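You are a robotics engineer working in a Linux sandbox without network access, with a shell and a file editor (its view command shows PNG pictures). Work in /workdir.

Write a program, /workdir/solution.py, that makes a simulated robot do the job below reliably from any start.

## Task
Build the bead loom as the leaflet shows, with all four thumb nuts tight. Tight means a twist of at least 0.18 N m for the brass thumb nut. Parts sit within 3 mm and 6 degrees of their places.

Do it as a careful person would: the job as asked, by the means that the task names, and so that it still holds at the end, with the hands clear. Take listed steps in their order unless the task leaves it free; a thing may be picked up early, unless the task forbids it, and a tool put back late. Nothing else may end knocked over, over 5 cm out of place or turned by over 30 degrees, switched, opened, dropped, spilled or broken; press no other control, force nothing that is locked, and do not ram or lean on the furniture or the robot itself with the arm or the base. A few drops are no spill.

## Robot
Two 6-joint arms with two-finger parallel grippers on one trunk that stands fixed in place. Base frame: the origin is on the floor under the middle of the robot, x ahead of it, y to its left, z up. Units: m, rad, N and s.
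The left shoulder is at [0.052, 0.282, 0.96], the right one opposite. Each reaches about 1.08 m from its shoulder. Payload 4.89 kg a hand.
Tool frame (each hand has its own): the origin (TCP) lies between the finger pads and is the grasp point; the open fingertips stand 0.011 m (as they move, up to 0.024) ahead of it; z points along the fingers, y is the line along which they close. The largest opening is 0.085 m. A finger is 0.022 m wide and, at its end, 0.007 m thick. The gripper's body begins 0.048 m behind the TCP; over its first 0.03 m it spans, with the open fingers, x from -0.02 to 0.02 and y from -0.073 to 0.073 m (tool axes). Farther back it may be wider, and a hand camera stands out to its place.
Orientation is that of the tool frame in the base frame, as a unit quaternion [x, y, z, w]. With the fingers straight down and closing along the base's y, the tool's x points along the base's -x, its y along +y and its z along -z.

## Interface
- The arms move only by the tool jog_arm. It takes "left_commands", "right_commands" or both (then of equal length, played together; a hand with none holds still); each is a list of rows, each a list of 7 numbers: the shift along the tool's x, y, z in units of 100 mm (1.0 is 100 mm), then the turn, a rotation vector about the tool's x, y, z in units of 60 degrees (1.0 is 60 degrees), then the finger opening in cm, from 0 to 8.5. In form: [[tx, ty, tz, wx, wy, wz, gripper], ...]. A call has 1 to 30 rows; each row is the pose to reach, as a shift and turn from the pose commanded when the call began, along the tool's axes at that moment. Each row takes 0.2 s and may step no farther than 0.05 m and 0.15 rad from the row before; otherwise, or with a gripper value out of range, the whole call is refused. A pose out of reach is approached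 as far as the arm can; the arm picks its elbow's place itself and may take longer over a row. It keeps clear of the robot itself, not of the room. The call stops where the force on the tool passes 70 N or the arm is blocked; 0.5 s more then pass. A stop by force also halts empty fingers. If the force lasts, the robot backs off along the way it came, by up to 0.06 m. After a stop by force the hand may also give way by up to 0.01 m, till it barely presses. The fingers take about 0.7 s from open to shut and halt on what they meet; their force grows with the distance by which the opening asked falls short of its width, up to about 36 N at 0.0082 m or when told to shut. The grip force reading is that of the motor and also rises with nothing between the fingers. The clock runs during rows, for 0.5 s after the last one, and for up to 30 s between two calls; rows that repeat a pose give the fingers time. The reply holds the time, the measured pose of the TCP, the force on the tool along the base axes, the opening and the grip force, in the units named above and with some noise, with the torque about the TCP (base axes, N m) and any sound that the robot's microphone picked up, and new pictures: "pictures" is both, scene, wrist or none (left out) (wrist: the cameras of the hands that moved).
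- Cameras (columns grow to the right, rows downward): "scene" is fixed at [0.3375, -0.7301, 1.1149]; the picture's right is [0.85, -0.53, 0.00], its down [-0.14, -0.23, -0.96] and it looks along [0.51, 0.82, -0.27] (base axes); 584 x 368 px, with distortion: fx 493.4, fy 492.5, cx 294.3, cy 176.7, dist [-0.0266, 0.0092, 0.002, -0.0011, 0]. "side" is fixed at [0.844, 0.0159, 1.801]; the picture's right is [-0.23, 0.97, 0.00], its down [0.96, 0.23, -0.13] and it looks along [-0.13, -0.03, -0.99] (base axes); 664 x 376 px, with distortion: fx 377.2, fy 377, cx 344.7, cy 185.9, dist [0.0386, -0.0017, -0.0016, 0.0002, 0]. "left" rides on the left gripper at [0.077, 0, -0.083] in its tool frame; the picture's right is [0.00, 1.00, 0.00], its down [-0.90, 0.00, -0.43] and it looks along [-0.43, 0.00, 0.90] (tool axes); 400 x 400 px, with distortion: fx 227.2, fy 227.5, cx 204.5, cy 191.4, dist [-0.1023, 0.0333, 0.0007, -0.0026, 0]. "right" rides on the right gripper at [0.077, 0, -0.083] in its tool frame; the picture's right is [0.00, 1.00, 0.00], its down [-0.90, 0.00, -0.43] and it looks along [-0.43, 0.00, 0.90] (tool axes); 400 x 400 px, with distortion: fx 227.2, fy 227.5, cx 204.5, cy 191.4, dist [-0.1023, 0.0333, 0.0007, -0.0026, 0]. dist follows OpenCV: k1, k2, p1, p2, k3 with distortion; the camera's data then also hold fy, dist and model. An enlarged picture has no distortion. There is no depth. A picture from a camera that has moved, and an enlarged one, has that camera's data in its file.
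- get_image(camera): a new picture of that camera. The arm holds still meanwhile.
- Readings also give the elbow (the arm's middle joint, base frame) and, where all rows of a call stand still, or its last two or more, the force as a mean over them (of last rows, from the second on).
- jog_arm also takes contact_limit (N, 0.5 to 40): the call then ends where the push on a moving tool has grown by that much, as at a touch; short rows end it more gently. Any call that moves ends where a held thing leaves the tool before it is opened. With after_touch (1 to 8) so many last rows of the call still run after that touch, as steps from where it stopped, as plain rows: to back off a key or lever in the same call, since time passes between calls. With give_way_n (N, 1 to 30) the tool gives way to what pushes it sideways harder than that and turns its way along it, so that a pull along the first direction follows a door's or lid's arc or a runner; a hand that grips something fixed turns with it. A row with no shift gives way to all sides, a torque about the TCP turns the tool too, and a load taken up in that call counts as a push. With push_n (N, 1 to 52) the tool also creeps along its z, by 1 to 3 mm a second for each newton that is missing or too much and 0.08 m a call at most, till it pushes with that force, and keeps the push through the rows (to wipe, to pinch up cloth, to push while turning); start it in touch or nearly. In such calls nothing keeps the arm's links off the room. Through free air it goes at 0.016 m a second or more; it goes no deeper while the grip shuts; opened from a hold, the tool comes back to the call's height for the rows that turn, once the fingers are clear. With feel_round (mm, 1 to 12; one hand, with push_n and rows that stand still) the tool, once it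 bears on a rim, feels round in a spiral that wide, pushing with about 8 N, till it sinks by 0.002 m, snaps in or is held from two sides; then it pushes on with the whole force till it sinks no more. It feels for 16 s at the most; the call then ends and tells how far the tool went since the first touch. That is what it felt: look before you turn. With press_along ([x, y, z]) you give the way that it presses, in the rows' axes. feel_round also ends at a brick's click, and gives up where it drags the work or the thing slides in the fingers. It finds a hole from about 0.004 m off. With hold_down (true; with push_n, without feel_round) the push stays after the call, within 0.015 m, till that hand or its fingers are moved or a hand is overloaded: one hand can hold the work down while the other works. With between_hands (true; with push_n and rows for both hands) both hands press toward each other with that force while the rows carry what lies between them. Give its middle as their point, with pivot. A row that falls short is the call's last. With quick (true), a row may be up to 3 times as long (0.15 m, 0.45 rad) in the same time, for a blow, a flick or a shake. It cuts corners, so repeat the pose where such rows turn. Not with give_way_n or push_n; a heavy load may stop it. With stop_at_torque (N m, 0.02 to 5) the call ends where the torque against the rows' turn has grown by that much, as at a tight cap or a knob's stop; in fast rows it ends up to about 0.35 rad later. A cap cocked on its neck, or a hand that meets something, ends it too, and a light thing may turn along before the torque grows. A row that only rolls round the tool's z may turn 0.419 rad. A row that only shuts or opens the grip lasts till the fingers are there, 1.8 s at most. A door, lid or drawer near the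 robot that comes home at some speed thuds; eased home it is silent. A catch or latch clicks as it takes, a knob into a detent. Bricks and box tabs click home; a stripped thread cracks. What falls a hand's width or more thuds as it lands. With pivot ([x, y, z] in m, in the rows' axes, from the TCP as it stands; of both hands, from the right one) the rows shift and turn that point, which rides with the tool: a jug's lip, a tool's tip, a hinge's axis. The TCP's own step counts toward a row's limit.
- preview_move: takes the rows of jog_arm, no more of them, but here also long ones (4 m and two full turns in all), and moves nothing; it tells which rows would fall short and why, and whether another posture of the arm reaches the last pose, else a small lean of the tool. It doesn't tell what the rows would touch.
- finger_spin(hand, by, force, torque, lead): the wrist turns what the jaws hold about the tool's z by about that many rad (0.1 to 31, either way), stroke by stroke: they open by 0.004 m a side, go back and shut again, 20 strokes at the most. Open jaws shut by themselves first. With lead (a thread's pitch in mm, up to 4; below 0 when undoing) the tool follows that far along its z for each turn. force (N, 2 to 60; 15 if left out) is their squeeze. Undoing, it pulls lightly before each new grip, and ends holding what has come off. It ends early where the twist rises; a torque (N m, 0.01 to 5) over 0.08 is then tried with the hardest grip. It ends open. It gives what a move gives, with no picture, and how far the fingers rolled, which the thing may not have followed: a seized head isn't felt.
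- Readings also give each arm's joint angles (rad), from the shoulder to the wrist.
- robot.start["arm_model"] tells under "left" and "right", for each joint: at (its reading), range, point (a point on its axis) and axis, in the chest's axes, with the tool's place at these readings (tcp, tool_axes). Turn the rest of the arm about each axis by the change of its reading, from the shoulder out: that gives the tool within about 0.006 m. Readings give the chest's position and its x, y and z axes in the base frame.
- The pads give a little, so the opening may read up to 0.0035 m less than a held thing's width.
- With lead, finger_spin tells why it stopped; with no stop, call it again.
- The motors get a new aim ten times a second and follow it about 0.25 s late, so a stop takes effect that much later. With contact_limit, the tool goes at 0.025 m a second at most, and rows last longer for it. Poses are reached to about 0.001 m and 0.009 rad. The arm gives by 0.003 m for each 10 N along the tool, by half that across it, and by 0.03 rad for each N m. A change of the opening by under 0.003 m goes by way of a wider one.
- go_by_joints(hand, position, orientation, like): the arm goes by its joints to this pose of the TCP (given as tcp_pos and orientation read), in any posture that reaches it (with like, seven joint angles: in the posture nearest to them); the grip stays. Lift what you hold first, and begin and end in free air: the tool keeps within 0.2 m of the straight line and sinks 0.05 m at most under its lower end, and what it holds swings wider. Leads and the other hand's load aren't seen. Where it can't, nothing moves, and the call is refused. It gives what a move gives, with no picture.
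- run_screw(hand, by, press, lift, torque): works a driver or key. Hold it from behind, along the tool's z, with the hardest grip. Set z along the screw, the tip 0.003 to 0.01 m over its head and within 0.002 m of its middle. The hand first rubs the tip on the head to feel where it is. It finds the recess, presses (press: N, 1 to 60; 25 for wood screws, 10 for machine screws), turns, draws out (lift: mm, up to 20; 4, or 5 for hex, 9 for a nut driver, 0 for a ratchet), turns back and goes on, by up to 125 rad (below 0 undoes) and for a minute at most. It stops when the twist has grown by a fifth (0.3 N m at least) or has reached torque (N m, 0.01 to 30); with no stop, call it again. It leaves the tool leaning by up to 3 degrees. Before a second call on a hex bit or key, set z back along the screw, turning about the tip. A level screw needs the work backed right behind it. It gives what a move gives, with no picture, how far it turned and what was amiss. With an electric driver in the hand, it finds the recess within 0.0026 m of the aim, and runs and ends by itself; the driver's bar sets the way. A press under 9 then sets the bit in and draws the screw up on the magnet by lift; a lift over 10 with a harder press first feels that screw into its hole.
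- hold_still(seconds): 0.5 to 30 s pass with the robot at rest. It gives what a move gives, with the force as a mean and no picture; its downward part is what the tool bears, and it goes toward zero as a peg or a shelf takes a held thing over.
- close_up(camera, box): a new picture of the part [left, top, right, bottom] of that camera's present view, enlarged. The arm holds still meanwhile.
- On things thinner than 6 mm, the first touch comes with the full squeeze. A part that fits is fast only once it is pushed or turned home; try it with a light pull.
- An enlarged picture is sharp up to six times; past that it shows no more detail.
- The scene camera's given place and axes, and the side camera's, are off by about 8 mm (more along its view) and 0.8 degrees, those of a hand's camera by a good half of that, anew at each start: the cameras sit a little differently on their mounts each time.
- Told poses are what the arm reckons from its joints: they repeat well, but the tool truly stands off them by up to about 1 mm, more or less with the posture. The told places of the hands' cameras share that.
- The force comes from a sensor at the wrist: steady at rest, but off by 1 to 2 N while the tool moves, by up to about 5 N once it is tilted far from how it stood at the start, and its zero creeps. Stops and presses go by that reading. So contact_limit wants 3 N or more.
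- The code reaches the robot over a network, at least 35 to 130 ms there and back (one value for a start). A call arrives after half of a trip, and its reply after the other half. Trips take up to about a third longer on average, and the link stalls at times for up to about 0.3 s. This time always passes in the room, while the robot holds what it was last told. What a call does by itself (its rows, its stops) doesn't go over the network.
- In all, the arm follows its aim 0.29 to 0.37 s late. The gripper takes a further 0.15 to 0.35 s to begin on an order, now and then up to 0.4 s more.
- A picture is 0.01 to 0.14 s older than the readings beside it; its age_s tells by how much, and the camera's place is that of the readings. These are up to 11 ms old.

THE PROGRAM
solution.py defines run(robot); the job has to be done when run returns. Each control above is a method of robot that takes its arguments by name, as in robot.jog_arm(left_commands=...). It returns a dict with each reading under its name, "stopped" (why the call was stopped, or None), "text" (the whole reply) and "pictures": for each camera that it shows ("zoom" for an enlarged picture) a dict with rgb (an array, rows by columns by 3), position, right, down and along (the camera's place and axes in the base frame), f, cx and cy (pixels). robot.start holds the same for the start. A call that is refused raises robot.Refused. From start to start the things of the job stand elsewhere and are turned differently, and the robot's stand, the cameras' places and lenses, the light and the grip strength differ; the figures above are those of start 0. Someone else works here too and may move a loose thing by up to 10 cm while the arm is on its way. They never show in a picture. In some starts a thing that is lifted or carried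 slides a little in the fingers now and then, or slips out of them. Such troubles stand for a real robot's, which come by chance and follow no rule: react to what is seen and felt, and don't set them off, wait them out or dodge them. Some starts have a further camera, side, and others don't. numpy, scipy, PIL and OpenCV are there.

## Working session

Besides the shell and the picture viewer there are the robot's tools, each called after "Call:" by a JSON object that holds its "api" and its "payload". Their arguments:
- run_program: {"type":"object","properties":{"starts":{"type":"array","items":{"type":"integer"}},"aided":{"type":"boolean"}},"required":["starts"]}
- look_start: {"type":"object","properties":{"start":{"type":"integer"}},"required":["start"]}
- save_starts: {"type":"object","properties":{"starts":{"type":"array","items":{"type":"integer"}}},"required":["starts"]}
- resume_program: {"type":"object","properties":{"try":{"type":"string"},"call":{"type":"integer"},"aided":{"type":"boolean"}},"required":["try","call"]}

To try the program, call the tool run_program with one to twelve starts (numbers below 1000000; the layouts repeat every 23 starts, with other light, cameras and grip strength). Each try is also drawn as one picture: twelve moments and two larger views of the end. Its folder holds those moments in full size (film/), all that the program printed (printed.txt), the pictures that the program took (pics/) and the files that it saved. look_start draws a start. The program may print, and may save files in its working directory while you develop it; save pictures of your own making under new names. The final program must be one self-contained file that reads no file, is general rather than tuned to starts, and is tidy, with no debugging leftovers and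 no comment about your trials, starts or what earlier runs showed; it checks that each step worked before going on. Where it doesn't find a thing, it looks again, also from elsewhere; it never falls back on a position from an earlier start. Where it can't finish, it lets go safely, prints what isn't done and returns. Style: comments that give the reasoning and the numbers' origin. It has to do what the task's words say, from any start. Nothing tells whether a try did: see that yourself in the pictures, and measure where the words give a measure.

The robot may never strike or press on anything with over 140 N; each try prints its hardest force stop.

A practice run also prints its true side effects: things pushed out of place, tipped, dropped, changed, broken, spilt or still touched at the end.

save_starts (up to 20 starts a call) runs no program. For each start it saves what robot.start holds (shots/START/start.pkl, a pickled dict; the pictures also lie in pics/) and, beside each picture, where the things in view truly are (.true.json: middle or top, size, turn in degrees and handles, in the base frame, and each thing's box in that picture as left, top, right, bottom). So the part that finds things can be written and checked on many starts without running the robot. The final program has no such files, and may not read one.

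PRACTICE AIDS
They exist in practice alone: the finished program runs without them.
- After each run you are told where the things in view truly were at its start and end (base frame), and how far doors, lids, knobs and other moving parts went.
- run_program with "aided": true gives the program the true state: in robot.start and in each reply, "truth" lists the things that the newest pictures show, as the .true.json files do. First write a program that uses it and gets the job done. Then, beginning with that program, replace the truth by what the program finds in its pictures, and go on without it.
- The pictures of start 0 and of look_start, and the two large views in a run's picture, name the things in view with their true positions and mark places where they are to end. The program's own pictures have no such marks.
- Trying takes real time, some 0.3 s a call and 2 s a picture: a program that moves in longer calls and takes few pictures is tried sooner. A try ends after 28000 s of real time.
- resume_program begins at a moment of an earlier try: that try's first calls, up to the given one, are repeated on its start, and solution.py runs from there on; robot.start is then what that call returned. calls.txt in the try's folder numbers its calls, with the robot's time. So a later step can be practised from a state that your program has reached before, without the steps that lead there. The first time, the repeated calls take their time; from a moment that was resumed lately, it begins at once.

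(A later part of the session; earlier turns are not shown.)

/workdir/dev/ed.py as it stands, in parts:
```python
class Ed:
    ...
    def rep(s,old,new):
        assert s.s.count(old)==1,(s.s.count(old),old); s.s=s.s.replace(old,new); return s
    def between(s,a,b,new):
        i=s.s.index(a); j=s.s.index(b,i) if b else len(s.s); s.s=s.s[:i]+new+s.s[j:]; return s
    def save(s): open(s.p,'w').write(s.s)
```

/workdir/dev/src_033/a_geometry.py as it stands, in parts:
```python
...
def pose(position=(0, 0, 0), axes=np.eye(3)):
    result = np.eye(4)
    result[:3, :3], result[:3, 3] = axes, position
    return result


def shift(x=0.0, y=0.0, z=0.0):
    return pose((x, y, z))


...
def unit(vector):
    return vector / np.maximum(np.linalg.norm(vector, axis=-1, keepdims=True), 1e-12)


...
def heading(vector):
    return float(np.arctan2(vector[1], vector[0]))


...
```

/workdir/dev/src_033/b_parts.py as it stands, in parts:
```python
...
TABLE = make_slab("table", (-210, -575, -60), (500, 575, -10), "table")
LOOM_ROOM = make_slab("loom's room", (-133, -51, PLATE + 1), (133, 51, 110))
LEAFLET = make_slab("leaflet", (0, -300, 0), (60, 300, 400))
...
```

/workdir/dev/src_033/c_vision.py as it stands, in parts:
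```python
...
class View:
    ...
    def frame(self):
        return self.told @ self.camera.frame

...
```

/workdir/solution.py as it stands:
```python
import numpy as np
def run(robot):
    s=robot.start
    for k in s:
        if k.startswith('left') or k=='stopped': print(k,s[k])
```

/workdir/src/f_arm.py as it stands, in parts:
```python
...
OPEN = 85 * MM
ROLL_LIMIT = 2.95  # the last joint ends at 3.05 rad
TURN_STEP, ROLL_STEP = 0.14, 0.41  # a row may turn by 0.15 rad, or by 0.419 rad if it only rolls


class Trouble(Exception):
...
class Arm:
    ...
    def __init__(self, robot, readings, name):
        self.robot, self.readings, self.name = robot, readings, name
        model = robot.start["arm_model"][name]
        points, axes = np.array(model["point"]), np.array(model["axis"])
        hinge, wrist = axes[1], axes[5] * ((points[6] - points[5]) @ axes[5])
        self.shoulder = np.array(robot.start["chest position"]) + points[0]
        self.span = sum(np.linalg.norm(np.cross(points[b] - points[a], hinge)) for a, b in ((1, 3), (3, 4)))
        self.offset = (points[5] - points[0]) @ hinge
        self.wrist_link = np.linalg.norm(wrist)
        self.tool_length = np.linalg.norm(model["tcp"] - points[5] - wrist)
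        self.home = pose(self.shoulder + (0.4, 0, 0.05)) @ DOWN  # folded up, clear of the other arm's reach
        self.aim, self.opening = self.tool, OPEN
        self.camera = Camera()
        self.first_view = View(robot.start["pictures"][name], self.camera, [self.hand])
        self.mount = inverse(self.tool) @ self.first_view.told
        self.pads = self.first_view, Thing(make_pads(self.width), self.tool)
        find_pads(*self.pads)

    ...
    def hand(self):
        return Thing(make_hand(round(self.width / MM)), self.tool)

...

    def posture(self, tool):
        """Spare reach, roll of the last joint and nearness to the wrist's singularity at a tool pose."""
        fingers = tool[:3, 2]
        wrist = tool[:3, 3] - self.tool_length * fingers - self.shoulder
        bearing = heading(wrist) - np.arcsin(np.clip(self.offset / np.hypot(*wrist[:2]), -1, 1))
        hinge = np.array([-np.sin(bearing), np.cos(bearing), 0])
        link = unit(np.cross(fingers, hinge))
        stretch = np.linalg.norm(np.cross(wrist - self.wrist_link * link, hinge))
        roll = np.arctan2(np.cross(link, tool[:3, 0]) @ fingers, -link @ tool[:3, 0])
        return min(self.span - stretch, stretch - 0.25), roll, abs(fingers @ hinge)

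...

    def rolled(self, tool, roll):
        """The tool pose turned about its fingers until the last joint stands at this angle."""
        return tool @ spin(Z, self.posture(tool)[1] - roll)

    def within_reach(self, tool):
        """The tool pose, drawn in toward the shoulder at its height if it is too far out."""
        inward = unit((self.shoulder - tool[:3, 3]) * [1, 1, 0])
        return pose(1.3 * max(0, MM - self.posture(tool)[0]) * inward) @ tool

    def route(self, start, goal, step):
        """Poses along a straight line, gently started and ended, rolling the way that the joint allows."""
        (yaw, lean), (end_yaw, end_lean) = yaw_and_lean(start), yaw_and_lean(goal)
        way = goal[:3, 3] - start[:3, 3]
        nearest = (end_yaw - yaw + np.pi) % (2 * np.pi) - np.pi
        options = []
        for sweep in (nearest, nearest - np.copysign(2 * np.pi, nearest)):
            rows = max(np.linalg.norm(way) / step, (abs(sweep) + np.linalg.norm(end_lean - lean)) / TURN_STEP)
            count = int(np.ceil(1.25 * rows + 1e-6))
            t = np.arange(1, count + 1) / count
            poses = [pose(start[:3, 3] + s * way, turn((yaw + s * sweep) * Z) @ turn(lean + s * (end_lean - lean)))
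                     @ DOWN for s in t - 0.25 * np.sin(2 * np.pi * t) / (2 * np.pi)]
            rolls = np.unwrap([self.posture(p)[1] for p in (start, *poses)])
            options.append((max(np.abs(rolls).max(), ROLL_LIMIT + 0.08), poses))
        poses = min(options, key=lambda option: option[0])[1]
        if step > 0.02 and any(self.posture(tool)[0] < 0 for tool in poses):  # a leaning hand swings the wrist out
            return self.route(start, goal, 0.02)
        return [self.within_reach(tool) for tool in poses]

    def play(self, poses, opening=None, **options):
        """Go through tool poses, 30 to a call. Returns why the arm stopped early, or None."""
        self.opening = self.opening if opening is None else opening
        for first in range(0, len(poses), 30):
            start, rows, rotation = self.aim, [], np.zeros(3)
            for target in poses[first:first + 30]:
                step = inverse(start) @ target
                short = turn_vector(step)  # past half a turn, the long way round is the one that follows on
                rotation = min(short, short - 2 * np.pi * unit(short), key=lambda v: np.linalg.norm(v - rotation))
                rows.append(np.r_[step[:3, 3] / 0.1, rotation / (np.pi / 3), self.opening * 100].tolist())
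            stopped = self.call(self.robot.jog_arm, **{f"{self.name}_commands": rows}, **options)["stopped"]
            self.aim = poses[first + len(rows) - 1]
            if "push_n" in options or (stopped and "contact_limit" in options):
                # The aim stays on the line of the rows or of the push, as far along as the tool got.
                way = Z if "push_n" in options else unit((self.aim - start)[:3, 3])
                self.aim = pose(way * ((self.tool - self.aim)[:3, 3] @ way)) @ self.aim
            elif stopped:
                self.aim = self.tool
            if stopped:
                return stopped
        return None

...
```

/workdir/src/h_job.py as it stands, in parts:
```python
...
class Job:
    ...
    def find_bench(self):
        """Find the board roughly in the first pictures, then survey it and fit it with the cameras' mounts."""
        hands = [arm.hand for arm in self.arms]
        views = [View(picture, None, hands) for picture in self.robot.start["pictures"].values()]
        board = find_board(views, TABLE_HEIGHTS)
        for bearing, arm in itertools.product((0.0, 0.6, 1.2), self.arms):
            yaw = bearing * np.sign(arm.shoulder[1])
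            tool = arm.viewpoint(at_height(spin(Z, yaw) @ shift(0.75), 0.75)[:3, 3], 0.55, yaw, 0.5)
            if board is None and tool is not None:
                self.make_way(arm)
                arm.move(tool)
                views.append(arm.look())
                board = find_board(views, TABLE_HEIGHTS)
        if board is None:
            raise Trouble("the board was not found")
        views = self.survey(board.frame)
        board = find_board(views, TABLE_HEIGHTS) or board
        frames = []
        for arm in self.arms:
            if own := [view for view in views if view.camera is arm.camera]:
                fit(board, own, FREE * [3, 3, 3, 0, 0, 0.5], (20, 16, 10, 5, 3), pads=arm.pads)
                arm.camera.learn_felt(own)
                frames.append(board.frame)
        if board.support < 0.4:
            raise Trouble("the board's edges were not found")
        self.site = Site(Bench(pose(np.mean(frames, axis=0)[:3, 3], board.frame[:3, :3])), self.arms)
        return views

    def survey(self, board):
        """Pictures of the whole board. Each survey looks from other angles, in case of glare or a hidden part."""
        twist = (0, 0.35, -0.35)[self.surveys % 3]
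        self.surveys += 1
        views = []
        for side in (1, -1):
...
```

```bash
cd /workdir/dev && python3 - <<'EOF'
from ed import Ed
e=Ed('f_arm.py')
e.rep('''TURN_STEP, ROLL_STEP = 0.14, 0.41  # a row may turn by 0.15 rad, or by 0.419 rad if it only rolls
''','''TURN_STEP, ROLL_STEP = 0.14, 0.41  # a row may turn by 0.15 rad, or by 0.419 rad if it only rolls
FOREARM, WALL_GAP = 54 * MM, 14 * MM  # how far the forearm stands out at the wrist, and the room left beside it
''')
e.rep('''        self.aim, self.opening = self.tool, OPEN
''','''        self.wall = shift(y=10)  # a frame on the wall with its y pointing into it; far off until the board is found
        self.aim, self.opening = self.tool, OPEN
''')
e.between('''    def posture(self, tool):''','''    def rolled(self''','''    def linkage(self, tool):
        """At a tool pose: the elbow's axis, the wrist's middle link and the way from shoulder to forearm's end."""
        fingers = tool[:3, 2]
        wrist = tool[:3, 3] - self.tool_length * fingers - self.shoulder
        bearing = heading(wrist) - np.arcsin(np.clip(self.offset / np.hypot(*wrist[:2]), -1, 1))
        hinge = np.array([-np.sin(bearing), np.cos(bearing), 0])
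        link = unit(np.cross(fingers, hinge))
        return hinge, link, wrist - self.wrist_link * link - self.offset * hinge

    def posture(self, tool):
        """Spare reach, roll of the last joint and nearness to the wrist's singularity at a tool pose."""
        hinge, link, forearm = self.linkage(tool)
        fingers, stretch = tool[:3, 2], np.linalg.norm(forearm)
        roll = np.arctan2(np.cross(link, tool[:3, 0]) @ fingers, -link @ tool[:3, 0])
        return min(self.span - stretch, stretch - 0.25), roll, abs(fingers @ hinge)

    def leeway(self, tool):
        """How much nearer to the wall the forearm may come. It runs 0.13 m farther out than the hand."""
        return (self.wall[:3, 3] - self.shoulder - self.linkage(tool)[2]) @ self.wall[:3, 1] - FOREARM - WALL_GAP

    def spare(self, *tools):
        """The least spare reach or leeway over some tool poses; below 0 where a joint does not allow one."""
        postures = [self.posture(tool) for tool in tools]
        least = min(reach if abs(roll) < ROLL_LIMIT and sideways < 0.9 else -1 for reach, roll, sideways in postures)
        return min(least, *map(self.leeway, tools)) if least > 0 else least

''')
e.between('''    def within_reach(self''','''    def route(self''','''    def within_reach(self, tool):
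        """The tool pose, drawn in at its height if it is too far from the shoulder or too near the wall."""
        inward = unit((self.shoulder - tool[:3, 3]) * [1, 1, 0])
        tool = pose(1.3 * max(0, MM - self.posture(tool)[0]) * inward) @ tool
        return pose(1.2 * min(0, self.leeway(tool)) * self.wall[:3, 1]) @ tool

''')
e.rep('''        if step > 0.02 and any(self.posture(tool)[0] < 0 for tool in poses):  # a leaning hand swings the wrist out
            return self.route(start, goal, 0.02)
        return [self.within_reach(tool) for tool in poses]
''','''        drawn_in = [self.within_reach(tool) for tool in poses]  # a leaning hand swings the wrist out as it turns
        return drawn_in if step <= 0.02 or np.allclose(drawn_in, poses) else self.route(start, goal, 0.02)
''')
e.rep('''            elif stopped:
                self.aim = self.tool
''','''            elif stopped:
                self.aim = self.tool
                if "something outside" in stopped and self.leeway(self.aim) < 0.1:  # the wall is nearer than thought
                    self.wall = self.wall @ shift(y=-self.leeway(self.aim) - WALL_GAP)
''')
e.save()
e=Ed('b_parts.py')
e.rep('''LOOM_ROOM = ''','''WALL = shift(y=625 * MM)  # on the board: the table stands in a corner, 50 mm from the wall at its left end
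LOOM_ROOM = ''').save()
e=Ed('h_job.py')
e.rep('''        views = self.survey(board.frame)
        board = find_board''','''        self.mind_wall(board.frame)
        views = self.survey(board.frame)
        board = find_board''')
e.rep('''board.frame[:3, :3])), self.arms)
        return views
''','''board.frame[:3, :3])), self.arms)
        self.mind_wall(self.site.bench.frame)
        return views

    def mind_wall(self, board):
        for arm in self.arms:
            arm.wall = board @ WALL
''')
e.save()
EOF
cd ..; dev/build.sh; awk 'length>120' solution.py; cat dev/dry.py; ls shots
```

```text
# planning-only run over the saved layouts
from common import *
def layout(n):
    st=pickle.load(open(f'/workdir/shots/{n}/start.pkl','rb'))
    T=[t for f in glob.glob(f'/workdir/shots/{n}/**/*.true.json',recursive=True) for t in (lambda j:j if isinstance(j,list) else j.get('things',j))(json.load(open(f)))]
    b,P=truths([dict(truth=T)])
    for p in P:
        if p.shape is NUT: p.frame=pose(p.position,b.frame[:3,:3])
        if p.shape in(NUT,DISH) and p.tilt>5:
            l=apply(inverse(b.frame),p.position); out=-X if abs(l[0])-0.165>abs(l[1])-0.36 else np.sign(l[1])*Y
            p.frame=pose(p.position,tidy_axes(p.shape,turn(np.radians(p.tilt)*np.cross(Z,b.frame[:3,:3]@out))@p.frame[:3,:3]))
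    return st,b,P
class Rob:
    class Refused(Exception): pass
def brief(site,t):
    l=lambda f:apply(inverse(site.bench.frame),f[:3,3])[:2]*1000
    g=t.grip; f=g.frame
    return '%s %s'%(t.arm.name[0].upper(),t.part.shape.name[:4])+'(%d,%d)'%tuple(l(t.part.frame))+(' g%.2f'%g.cost if g.cost else '')+''.join(' lean%.2f'%angle_between(x[:3,2],-Z) if angle_between(x[:3,2],-Z)>0.02 else '' for x in(t.pick,t.drop))
class Dry(Job):
    def fetch(self,t): self.log.append(brief(self.site,t)+' sp%d/%d'%(t.arm.spare(t.pick)*1000,t.arm.spare(self.site.raised(t.drop,t.part.shape,t.grip))*1000)); return True
    def set_down(self,arm,drop): pass
    def relocate(self,t):
        self.fetch(t); f=t.drop@inverse(t.grip.frame); t.part.frame=pose(f[:3,3],tidy_axes(t.part.shape,f[:3,:3]))
        self.log[-1]+=' PARK(%d,%d)'%tuple(apply(inverse(self.site.bench.frame),f[:3,3])[:2]*1000)
    def insert(self,t,i): self.site.loose.remove(t.part); self.site.filled+=(i,)
    def start_nut(self,t,i): self.insert(t,i); self.tight.add(i)
    def stand_up(self,g,t,i):
        self.fetch(g); d=self.site.plan_drop(t,[self.site.slot(i)]); self.log[-1]+=' HANDOVER u%d '%(g.grip.frame[0,3]*1000)+('ok' if d is not None else 'aside')
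        if d is not None: self.insert(t,i)
        else:
            d=self.site.plan_drop(t,self.site.free_spots(t.part,t.pick[:3,3])); t.part.frame=d@inverse(t.grip.frame)
if __name__=='__main__':
  for n in map(int,sys.argv[1:]) if len(sys.argv)>1 else range(20):
    st,b,P=layout(n); r=Rob(); r.start=st; j=Dry(r); j.log=[]
    j.site=Site(Bench(b.frame),j.arms); j.site.base=[p for p in P if p.shape is BASE][0]; j.site.loose=[p for p in P if p.shape is not BASE]
    t0=time.time(); worst=0
    try:
        for _ in range(40):
            if len(j.tight)==4: break
            t1=time.time(); j.step(); worst=max(worst,time.time()-t1)
    except Trouble as e: j.log.append('TROUBLE '+str(e))
    print(n,b.position[:2],len(j.log),'%.0fs worst %.0f'%(time.time()-t0,worst),' | '.join(j.log),flush=True)
0
1
10
11
12
13
14
15
16
17
18
19
2
3
4
5
6
7
8
9
```

```bash
cd /workdir; ls; ls dev; wc -l src/*; cat dev/build.sh; cat dev/dry.py
```

```text
__pycache__
dev
pics
runs
shots
solution.py
src
start0
brief.sh
build.sh
cases.py
colours.pkl
colours.py
common.py
d1.txt
d2.txt
d3.txt
d4.txt
dry.py
ed.py
ev.py
ev1.py
ev10.py
ev11.py
ev2.py
ev3.py
ev4.py
ev5.py
ev6.py
ev7.py
ev8.py
ev9.py
fk.py
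h_job_draft.py
layouts.py
layouts.txt
layouts2.py
lib0.py
lib1.py
main.sh
mosaic.py
nutcases.py
ov.py
relerr.py
replay.py
resume.py
scenes.png
sides.png
snap.py
solution_035.py
src_018
src_022
src_025
src_028
src_033
stress.sh
t1.py
t10.py
t11.py
t12.py
t13.py
t14.py
t15.py
t16.py
t17.py
t18.py
t19.py
t2.py
t20.py
t21.py
t22.py
t23.py
t24.py
t25.py
t3.py
t4.py
t5.py
t6.py
t6b.py
t6c.py
t6d.py
t7.py
t8.py
t9.py
tile.py
v.png
v2.png
v61.png
v95.png
wall.png
x_dev.py
x_proto.py
x_proto2.py
x_proto3.py
x_survey.py
x_test1.py
y_stress.py
   198 src/a_geometry.py
   210 src/b_parts.py
   286 src/c_vision.py
   318 src/d_search.py
   201 src/f_arm.py
   357 src/g_plan.py
   561 src/h_job.py
  2131 total
#!/bin/bash
# build.sh [extra files]: concatenates the sources (and development extras) into solution.py
cd /workdir; cat src/*.py "$@" > solution.py; python3 -m py_compile solution.py
# planning-only run over the saved layouts
from common import *
def layout(n):
    st=pickle.load(open(f'/workdir/shots/{n}/start.pkl','rb'))
    T=[t for f in glob.glob(f'/workdir/shots/{n}/**/*.true.json',recursive=True) for t in (lambda j:j if isinstance(j,list) else j.get('things',j))(json.load(open(f)))]
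    b,P=truths([dict(truth=T)])
    for p in P:
        if p.shape is NUT: p.frame=pose(p.position,b.frame[:3,:3])
        if p.shape in(NUT,DISH) and p.tilt>5:
            l=apply(inverse(b.frame),p.position); out=-X if abs(l[0])-0.165>abs(l[1])-0.36 else np.sign(l[1])*Y
            p.frame=pose(p.position,tidy_axes(p.shape,turn(np.radians(p.tilt)*np.cross(Z,b.frame[:3,:3]@out))@p.frame[:3,:3]))
    return st,b,P
class Rob:
    class Refused(Exception): pass
def brief(site,t):
    l=lambda f:apply(inverse(site.bench.frame),f[:3,3])[:2]*1000
    g=t.grip; f=g.frame
    return '%s %s'%(t.arm.name[0].upper(),t.part.shape.name[:4])+'(%d,%d)'%tuple(l(t.part.frame))+(' g%.2f'%g.cost if g.cost else '')+''.join(' lean%.2f'%angle_between(x[:3,2],-Z) if angle_between(x[:3,2],-Z)>0.02 else '' for x in(t.pick,t.drop))
class Dry(Job):
    def fetch(self,t): self.log.append(brief(self.site,t)+' sp%d/%d'%(t.arm.spare(t.pick)*1000,t.arm.spare(self.site.raised(t.drop,t.part.shape,t.grip))*1000)); return True
    def set_down(self,arm,drop): pass
    def relocate(self,t):
        self.fetch(t); f=t.drop@inverse(t.grip.frame); t.part.frame=pose(f[:3,3],tidy_axes(t.part.shape,f[:3,:3]))
        self.log[-1]+=' PARK(%d,%d)'%tuple(apply(inverse(self.site.bench.frame),f[:3,3])[:2]*1000)
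    def insert(self,t,i): self.site.loose.remove(t.part); self.site.filled+=(i,)
    def start_nut(self,t,i): self.insert(t,i); self.tight.add(i)
    def stand_up(self,g,t,i):
        self.fetch(g); d=self.site.plan_drop(t,[self.site.slot(i)]); self.log[-1]+=' HANDOVER u%d '%(g.grip.frame[0,3]*1000)+('ok' if d is not None else 'aside')
        if d is not None: self.insert(t,i)
        else:
            d=self.site.plan_drop(t,self.site.free_spots(t.part,t.pick[:3,3])); t.part.frame=d@inverse(t.grip.frame)
if __name__=='__main__':
  for n in map(int,sys.argv[1:]) if len(sys.argv)>1 else range(20):
    st,b,P=layout(n); r=Rob(); r.start=st; j=Dry(r); j.log=[]
    j.site=Site(Bench(b.frame),j.arms); j.site.base=[p for p in P if p.shape is BASE][0]; j.site.loose=[p for p in P if p.shape is not BASE]
    t0=time.time(); worst=0
    try:
        for _ in range(40):
            if len(j.tight)==4: break
            t1=time.time(); j.step(); worst=max(worst,time.time()-t1)
    except Trouble as e: j.log.append('TROUBLE '+str(e))
    print(n,b.position[:2],len(j.log),'%.0fs worst %.0f'%(time.time()-t0,worst),' | '.join(j.log),flush=True)
```

```bash
cd /workdir; cat src/f_arm.py
```

```text
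# ---------------------------------------------------------------- arms
DOWN = pose(axes=np.diag([-1.0, 1.0, -1.0]))  # fingers down, the hand camera toward the robot
OPEN = 85 * MM
ROLL_LIMIT = 2.95  # the last joint ends at 3.05 rad
TURN_STEP, ROLL_STEP = 0.14, 0.41  # a row may turn by 0.15 rad, or by 0.419 rad if it only rolls
FOREARM, WALL_GAP = 54 * MM, 14 * MM  # how far the forearm stands out at the wrist, and the room left beside it


class Trouble(Exception):
    """A step did not go as planned; the job looks again and makes a new attempt."""


def yaw_and_lean(tool):
    """Split a tool pose into a yaw about the vertical and a lean of the fingers that turns along with it."""
    lean = turn_between(-Z, tool[:3, 2])
    yaw = heading(-lean.T @ tool[:3, 0])
    return yaw, turn(-yaw * Z) @ turn_vector(lean)


class Arm:
    """One arm. Rows count from the commanded pose, which the robot never tells, so `aim` keeps track of it."""

    def __init__(self, robot, readings, name):
        self.robot, self.readings, self.name = robot, readings, name
        model = robot.start["arm_model"][name]
        points, axes = np.array(model["point"]), np.array(model["axis"])
        hinge, wrist = axes[1], axes[5] * ((points[6] - points[5]) @ axes[5])
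        self.shoulder = np.array(robot.start["chest position"]) + points[0]
        self.span = sum(np.linalg.norm(np.cross(points[b] - points[a], hinge)) for a, b in ((1, 3), (3, 4)))
        self.offset = (points[5] - points[0]) @ hinge
        self.wrist_link = np.linalg.norm(wrist)
        self.tool_length = np.linalg.norm(model["tcp"] - points[5] - wrist)
        self.home = pose(self.shoulder + (0.4, 0, 0.05)) @ DOWN  # folded up, clear of the other arm's reach
        self.wall = shift(y=10)  # a frame on the wall with its y pointing into it; far off until the board is found
        self.aim, self.opening = self.tool, OPEN
        self.camera = Camera()
        self.first_view = View(robot.start["pictures"][name], self.camera, [self.hand])
        self.mount = inverse(self.tool) @ self.first_view.told
        self.pads = self.first_view, Thing(make_pads(self.width), self.tool)
        find_pads(*self.pads)

    @property
    def tool(self):
        return pose(self.read("tcp_pos"), Rotation.from_quat(self.read("orientation")).as_matrix())

    @property
    def width(self):
        return float(self.read("grip_width"))

    @property
    def hand(self):
        return Thing(make_hand(round(self.width / MM)), self.tool)

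    def read(self, key):
        return np.array(self.readings[f"{self.name}_{key}"])

    def call(self, control, **arguments):
        try:
            reply = control(**arguments)
        except self.robot.Refused as refusal:
            raise Trouble(f"the robot refused a call ({refusal})") from None
        self.readings.update(reply)
        return reply

    def linkage(self, tool):
        """At a tool pose: the elbow's axis, the wrist's middle link and the way from shoulder to forearm's end."""
        fingers = tool[:3, 2]
        wrist = tool[:3, 3] - self.tool_length * fingers - self.shoulder
        bearing = heading(wrist) - np.arcsin(np.clip(self.offset / np.hypot(*wrist[:2]), -1, 1))
        hinge = np.array([-np.sin(bearing), np.cos(bearing), 0])
        link = unit(np.cross(fingers, hinge))
        return hinge, link, wrist - self.wrist_link * link - self.offset * hinge

    def posture(self, tool):
        """Spare reach, roll of the last joint and nearness to the wrist's singularity at a tool pose."""
        hinge, link, forearm = self.linkage(tool)
        fingers, stretch = tool[:3, 2], np.linalg.norm(forearm)
        roll = np.arctan2(np.cross(link, tool[:3, 0]) @ fingers, -link @ tool[:3, 0])
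        return min(self.span - stretch, stretch - 0.25), roll, abs(fingers @ hinge)

    def leeway(self, tool):
        """How much nearer to the wall the forearm may come. It runs 0.13 m farther out than the hand."""
        return (self.wall[:3, 3] - self.shoulder - self.linkage(tool)[2]) @ self.wall[:3, 1] - FOREARM - WALL_GAP

    def spare(self, *tools):
        """The least spare reach or leeway over some tool poses; below 0 where a joint does not allow one."""
        postures = [self.posture(tool) for tool in tools]
        least = min(reach if abs(roll) < ROLL_LIMIT and sideways < 0.9 else -1 for reach, roll, sideways in postures)
        return min(least, *map(self.leeway, tools)) if least > 0 else least

    def rolled(self, tool, roll):
        """The tool pose turned about its fingers until the last joint stands at this angle."""
        return tool @ spin(Z, self.posture(tool)[1] - roll)

    def within_reach(self, tool):
        """The tool pose, drawn in at its height if it is too far from the shoulder or too near the wall."""
        inward = unit((self.shoulder - tool[:3, 3]) * [1, 1, 0])
        tool = pose(1.3 * max(0, MM - self.posture(tool)[0]) * inward) @ tool
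        return pose(1.2 * min(0, self.leeway(tool)) * self.wall[:3, 1]) @ tool

    def route(self, start, goal, step):
        """Poses along a straight line, gently started and ended, rolling the way that the joint allows."""
        (yaw, lean), (end_yaw, end_lean) = yaw_and_lean(start), yaw_and_lean(goal)
        way = goal[:3, 3] - start[:3, 3]
        nearest = (end_yaw - yaw + np.pi) % (2 * np.pi) - np.pi
        options = []
        for sweep in (nearest, nearest - np.copysign(2 * np.pi, nearest)):
            rows = max(np.linalg.norm(way) / step, (abs(sweep) + np.linalg.norm(end_lean - lean)) / TURN_STEP)
            count = int(np.ceil(1.25 * rows + 1e-6))
            t = np.arange(1, count + 1) / count
            poses = [pose(start[:3, 3] + s * way, turn((yaw + s * sweep) * Z) @ turn(lean + s * (end_lean - lean)))
                     @ DOWN for s in t - 0.25 * np.sin(2 * np.pi * t) / (2 * np.pi)]
            rolls = np.unwrap([self.posture(p)[1] for p in (start, *poses)])
            options.append((max(np.abs(rolls).max(), ROLL_LIMIT + 0.08), poses))
        poses = min(options, key=lambda option: option[0])[1]
        drawn_in = [self.within_reach(tool) for tool in poses]  # a leaning hand swings the wrist out as it turns
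        return drawn_in if step <= 0.02 or np.allclose(drawn_in, poses) else self.route(start, goal, 0.02)

    def play(self, poses, opening=None, **options):
        """Go through tool poses, 30 to a call. Returns why the arm stopped early, or None."""
        self.opening = self.opening if opening is None else opening
        for first in range(0, len(poses), 30):
            start, rows, rotation = self.aim, [], np.zeros(3)
            for target in poses[first:first + 30]:
                step = inverse(start) @ target
                short = turn_vector(step)  # past half a turn, the long way round is the one that follows on
                rotation = min(short, short - 2 * np.pi * unit(short), key=lambda v: np.linalg.norm(v - rotation))
                rows.append(np.r_[step[:3, 3] / 0.1, rotation / (np.pi / 3), self.opening * 100].tolist())
            stopped = self.call(self.robot.jog_arm, **{f"{self.name}_commands": rows}, **options)["stopped"]
            self.aim = poses[first + len(rows) - 1]
            if "push_n" in options or (stopped and "contact_limit" in options):
                # The aim stays on the line of the rows or of the push, as far along as the tool got.
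                way = Z if "push_n" in options else unit((self.aim - start)[:3, 3])
                self.aim = pose(way * ((self.tool - self.aim)[:3, 3] @ way)) @ self.aim
            elif stopped:
                self.aim = self.tool
                if "something outside" in stopped and self.leeway(self.aim) < 0.1:  # the wall is nearer than thought
                    self.wall = self.wall @ shift(y=-self.leeway(self.aim) - WALL_GAP)
            if stopped:
                return stopped
        return None

    def move(self, *goals, opening=None, step=0.045):
        """Go through poses in free air, pausing at each so that no corner is cut."""
        poses, start = [], self.aim
        for goal in map(self.within_reach, goals):
            if not np.allclose(goal, start, atol=1e-5):
                poses += [*self.route(start, goal, step), goal]
            start = goal
        if stopped := self.play(poses, opening):
            raise Trouble(f"the {self.name} arm was stopped ({stopped})")
        error = inverse(self.aim) @ self.tool
        if np.linalg.norm(error[:3, 3]) > 8 * MM:
            self.aim = self.tool
            raise Trouble(f"the {self.name} arm did not arrive")
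        if gap(self.aim, self.tool)[1] > 0.02:  # after a stop, the aim was read off a hand that was not yet at rest
            self.aim = self.tool
        elif poses:  # the joints land up to 1 mm off, at random; a running mean of the readings keeps the aim true
            self.aim = self.aim @ pose(0.2 * error[:3, 3], turn(0.2 * turn_vector(error)))

    def grip(self, opening):
        """Open or shut the fingers where the hand stands. Returns the width that they reach."""
        self.play([self.aim], opening)
        return self.width

    def feel(self, goal, step, limit=4):
        """Creep straight toward a pose until the tool touches something. Returns the distance that is left.

        The arm stops 0.3 s late and gives 0.3 mm a newton, so each mm of `step` adds 5 N to the touch.
        """
        way = (goal - self.aim)[:3, 3]
        count = min(int(np.linalg.norm(way) / step) + 1, 30)
        self.play([pose(-way * k / count) @ goal for k in reversed(range(count))], contact_limit=limit)
        return float((goal - self.aim)[:3, 3] @ unit(way))

    def look(self, target=None, radius=0.0, others=()):
        """A picture from the hand's camera; given a point, an enlarged one of what lies within a radius of it."""
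        if target is None:
            picture = self.call(self.robot.get_image, camera=self.name)["pictures"][self.name]
        else:
            view = copy.copy(self.first_view)
            view.told = self.tool @ self.mount
            half = min(radius * view.focal[0] / np.linalg.norm(target - view.eye), view.size.min() / 2 - 1)
            middle = np.clip(view.project(target), half, view.size - half)
            box = [round(value) for value in (*(middle - half), *(middle + half))]
            picture = self.call(self.robot.close_up, camera=self.name, box=box)["pictures"]["zoom"]
        view = View(picture, self.camera, [self.hand, *others])
        view.told = self.tool @ self.mount  # the picture's own pose strays from the tool's by 3 mm as the wrist rolls
        return view

    def viewpoint(self, target, distance, yaw, slant):
        """The tool pose in reach that comes nearest to seeing a point from this distance, yaw and slant."""
        options = itertools.product((0, 0.15, 0.3, 0.45, 0.6), (0, 0.3, -0.3, 0.6, -0.6, 0.9, -0.9), (1, 0.85, 1.2))
        for more, aside, scale in sorted(options, key=lambda o: o[0] + 0.4 * abs(o[1]) + abs(o[2] - 1)):
            sight = spin(Z, yaw + aside) @ spin(Y, -slant - more) @ pose(axes=np.column_stack([Y, X, -Z]))
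            tool = pose(target) @ sight @ shift(z=-distance * scale) @ inverse(self.mount)
            if self.spare(tool) > 0.012 and tool[2, 3] > target[2] + 0.135:
                return tool
        return None
```

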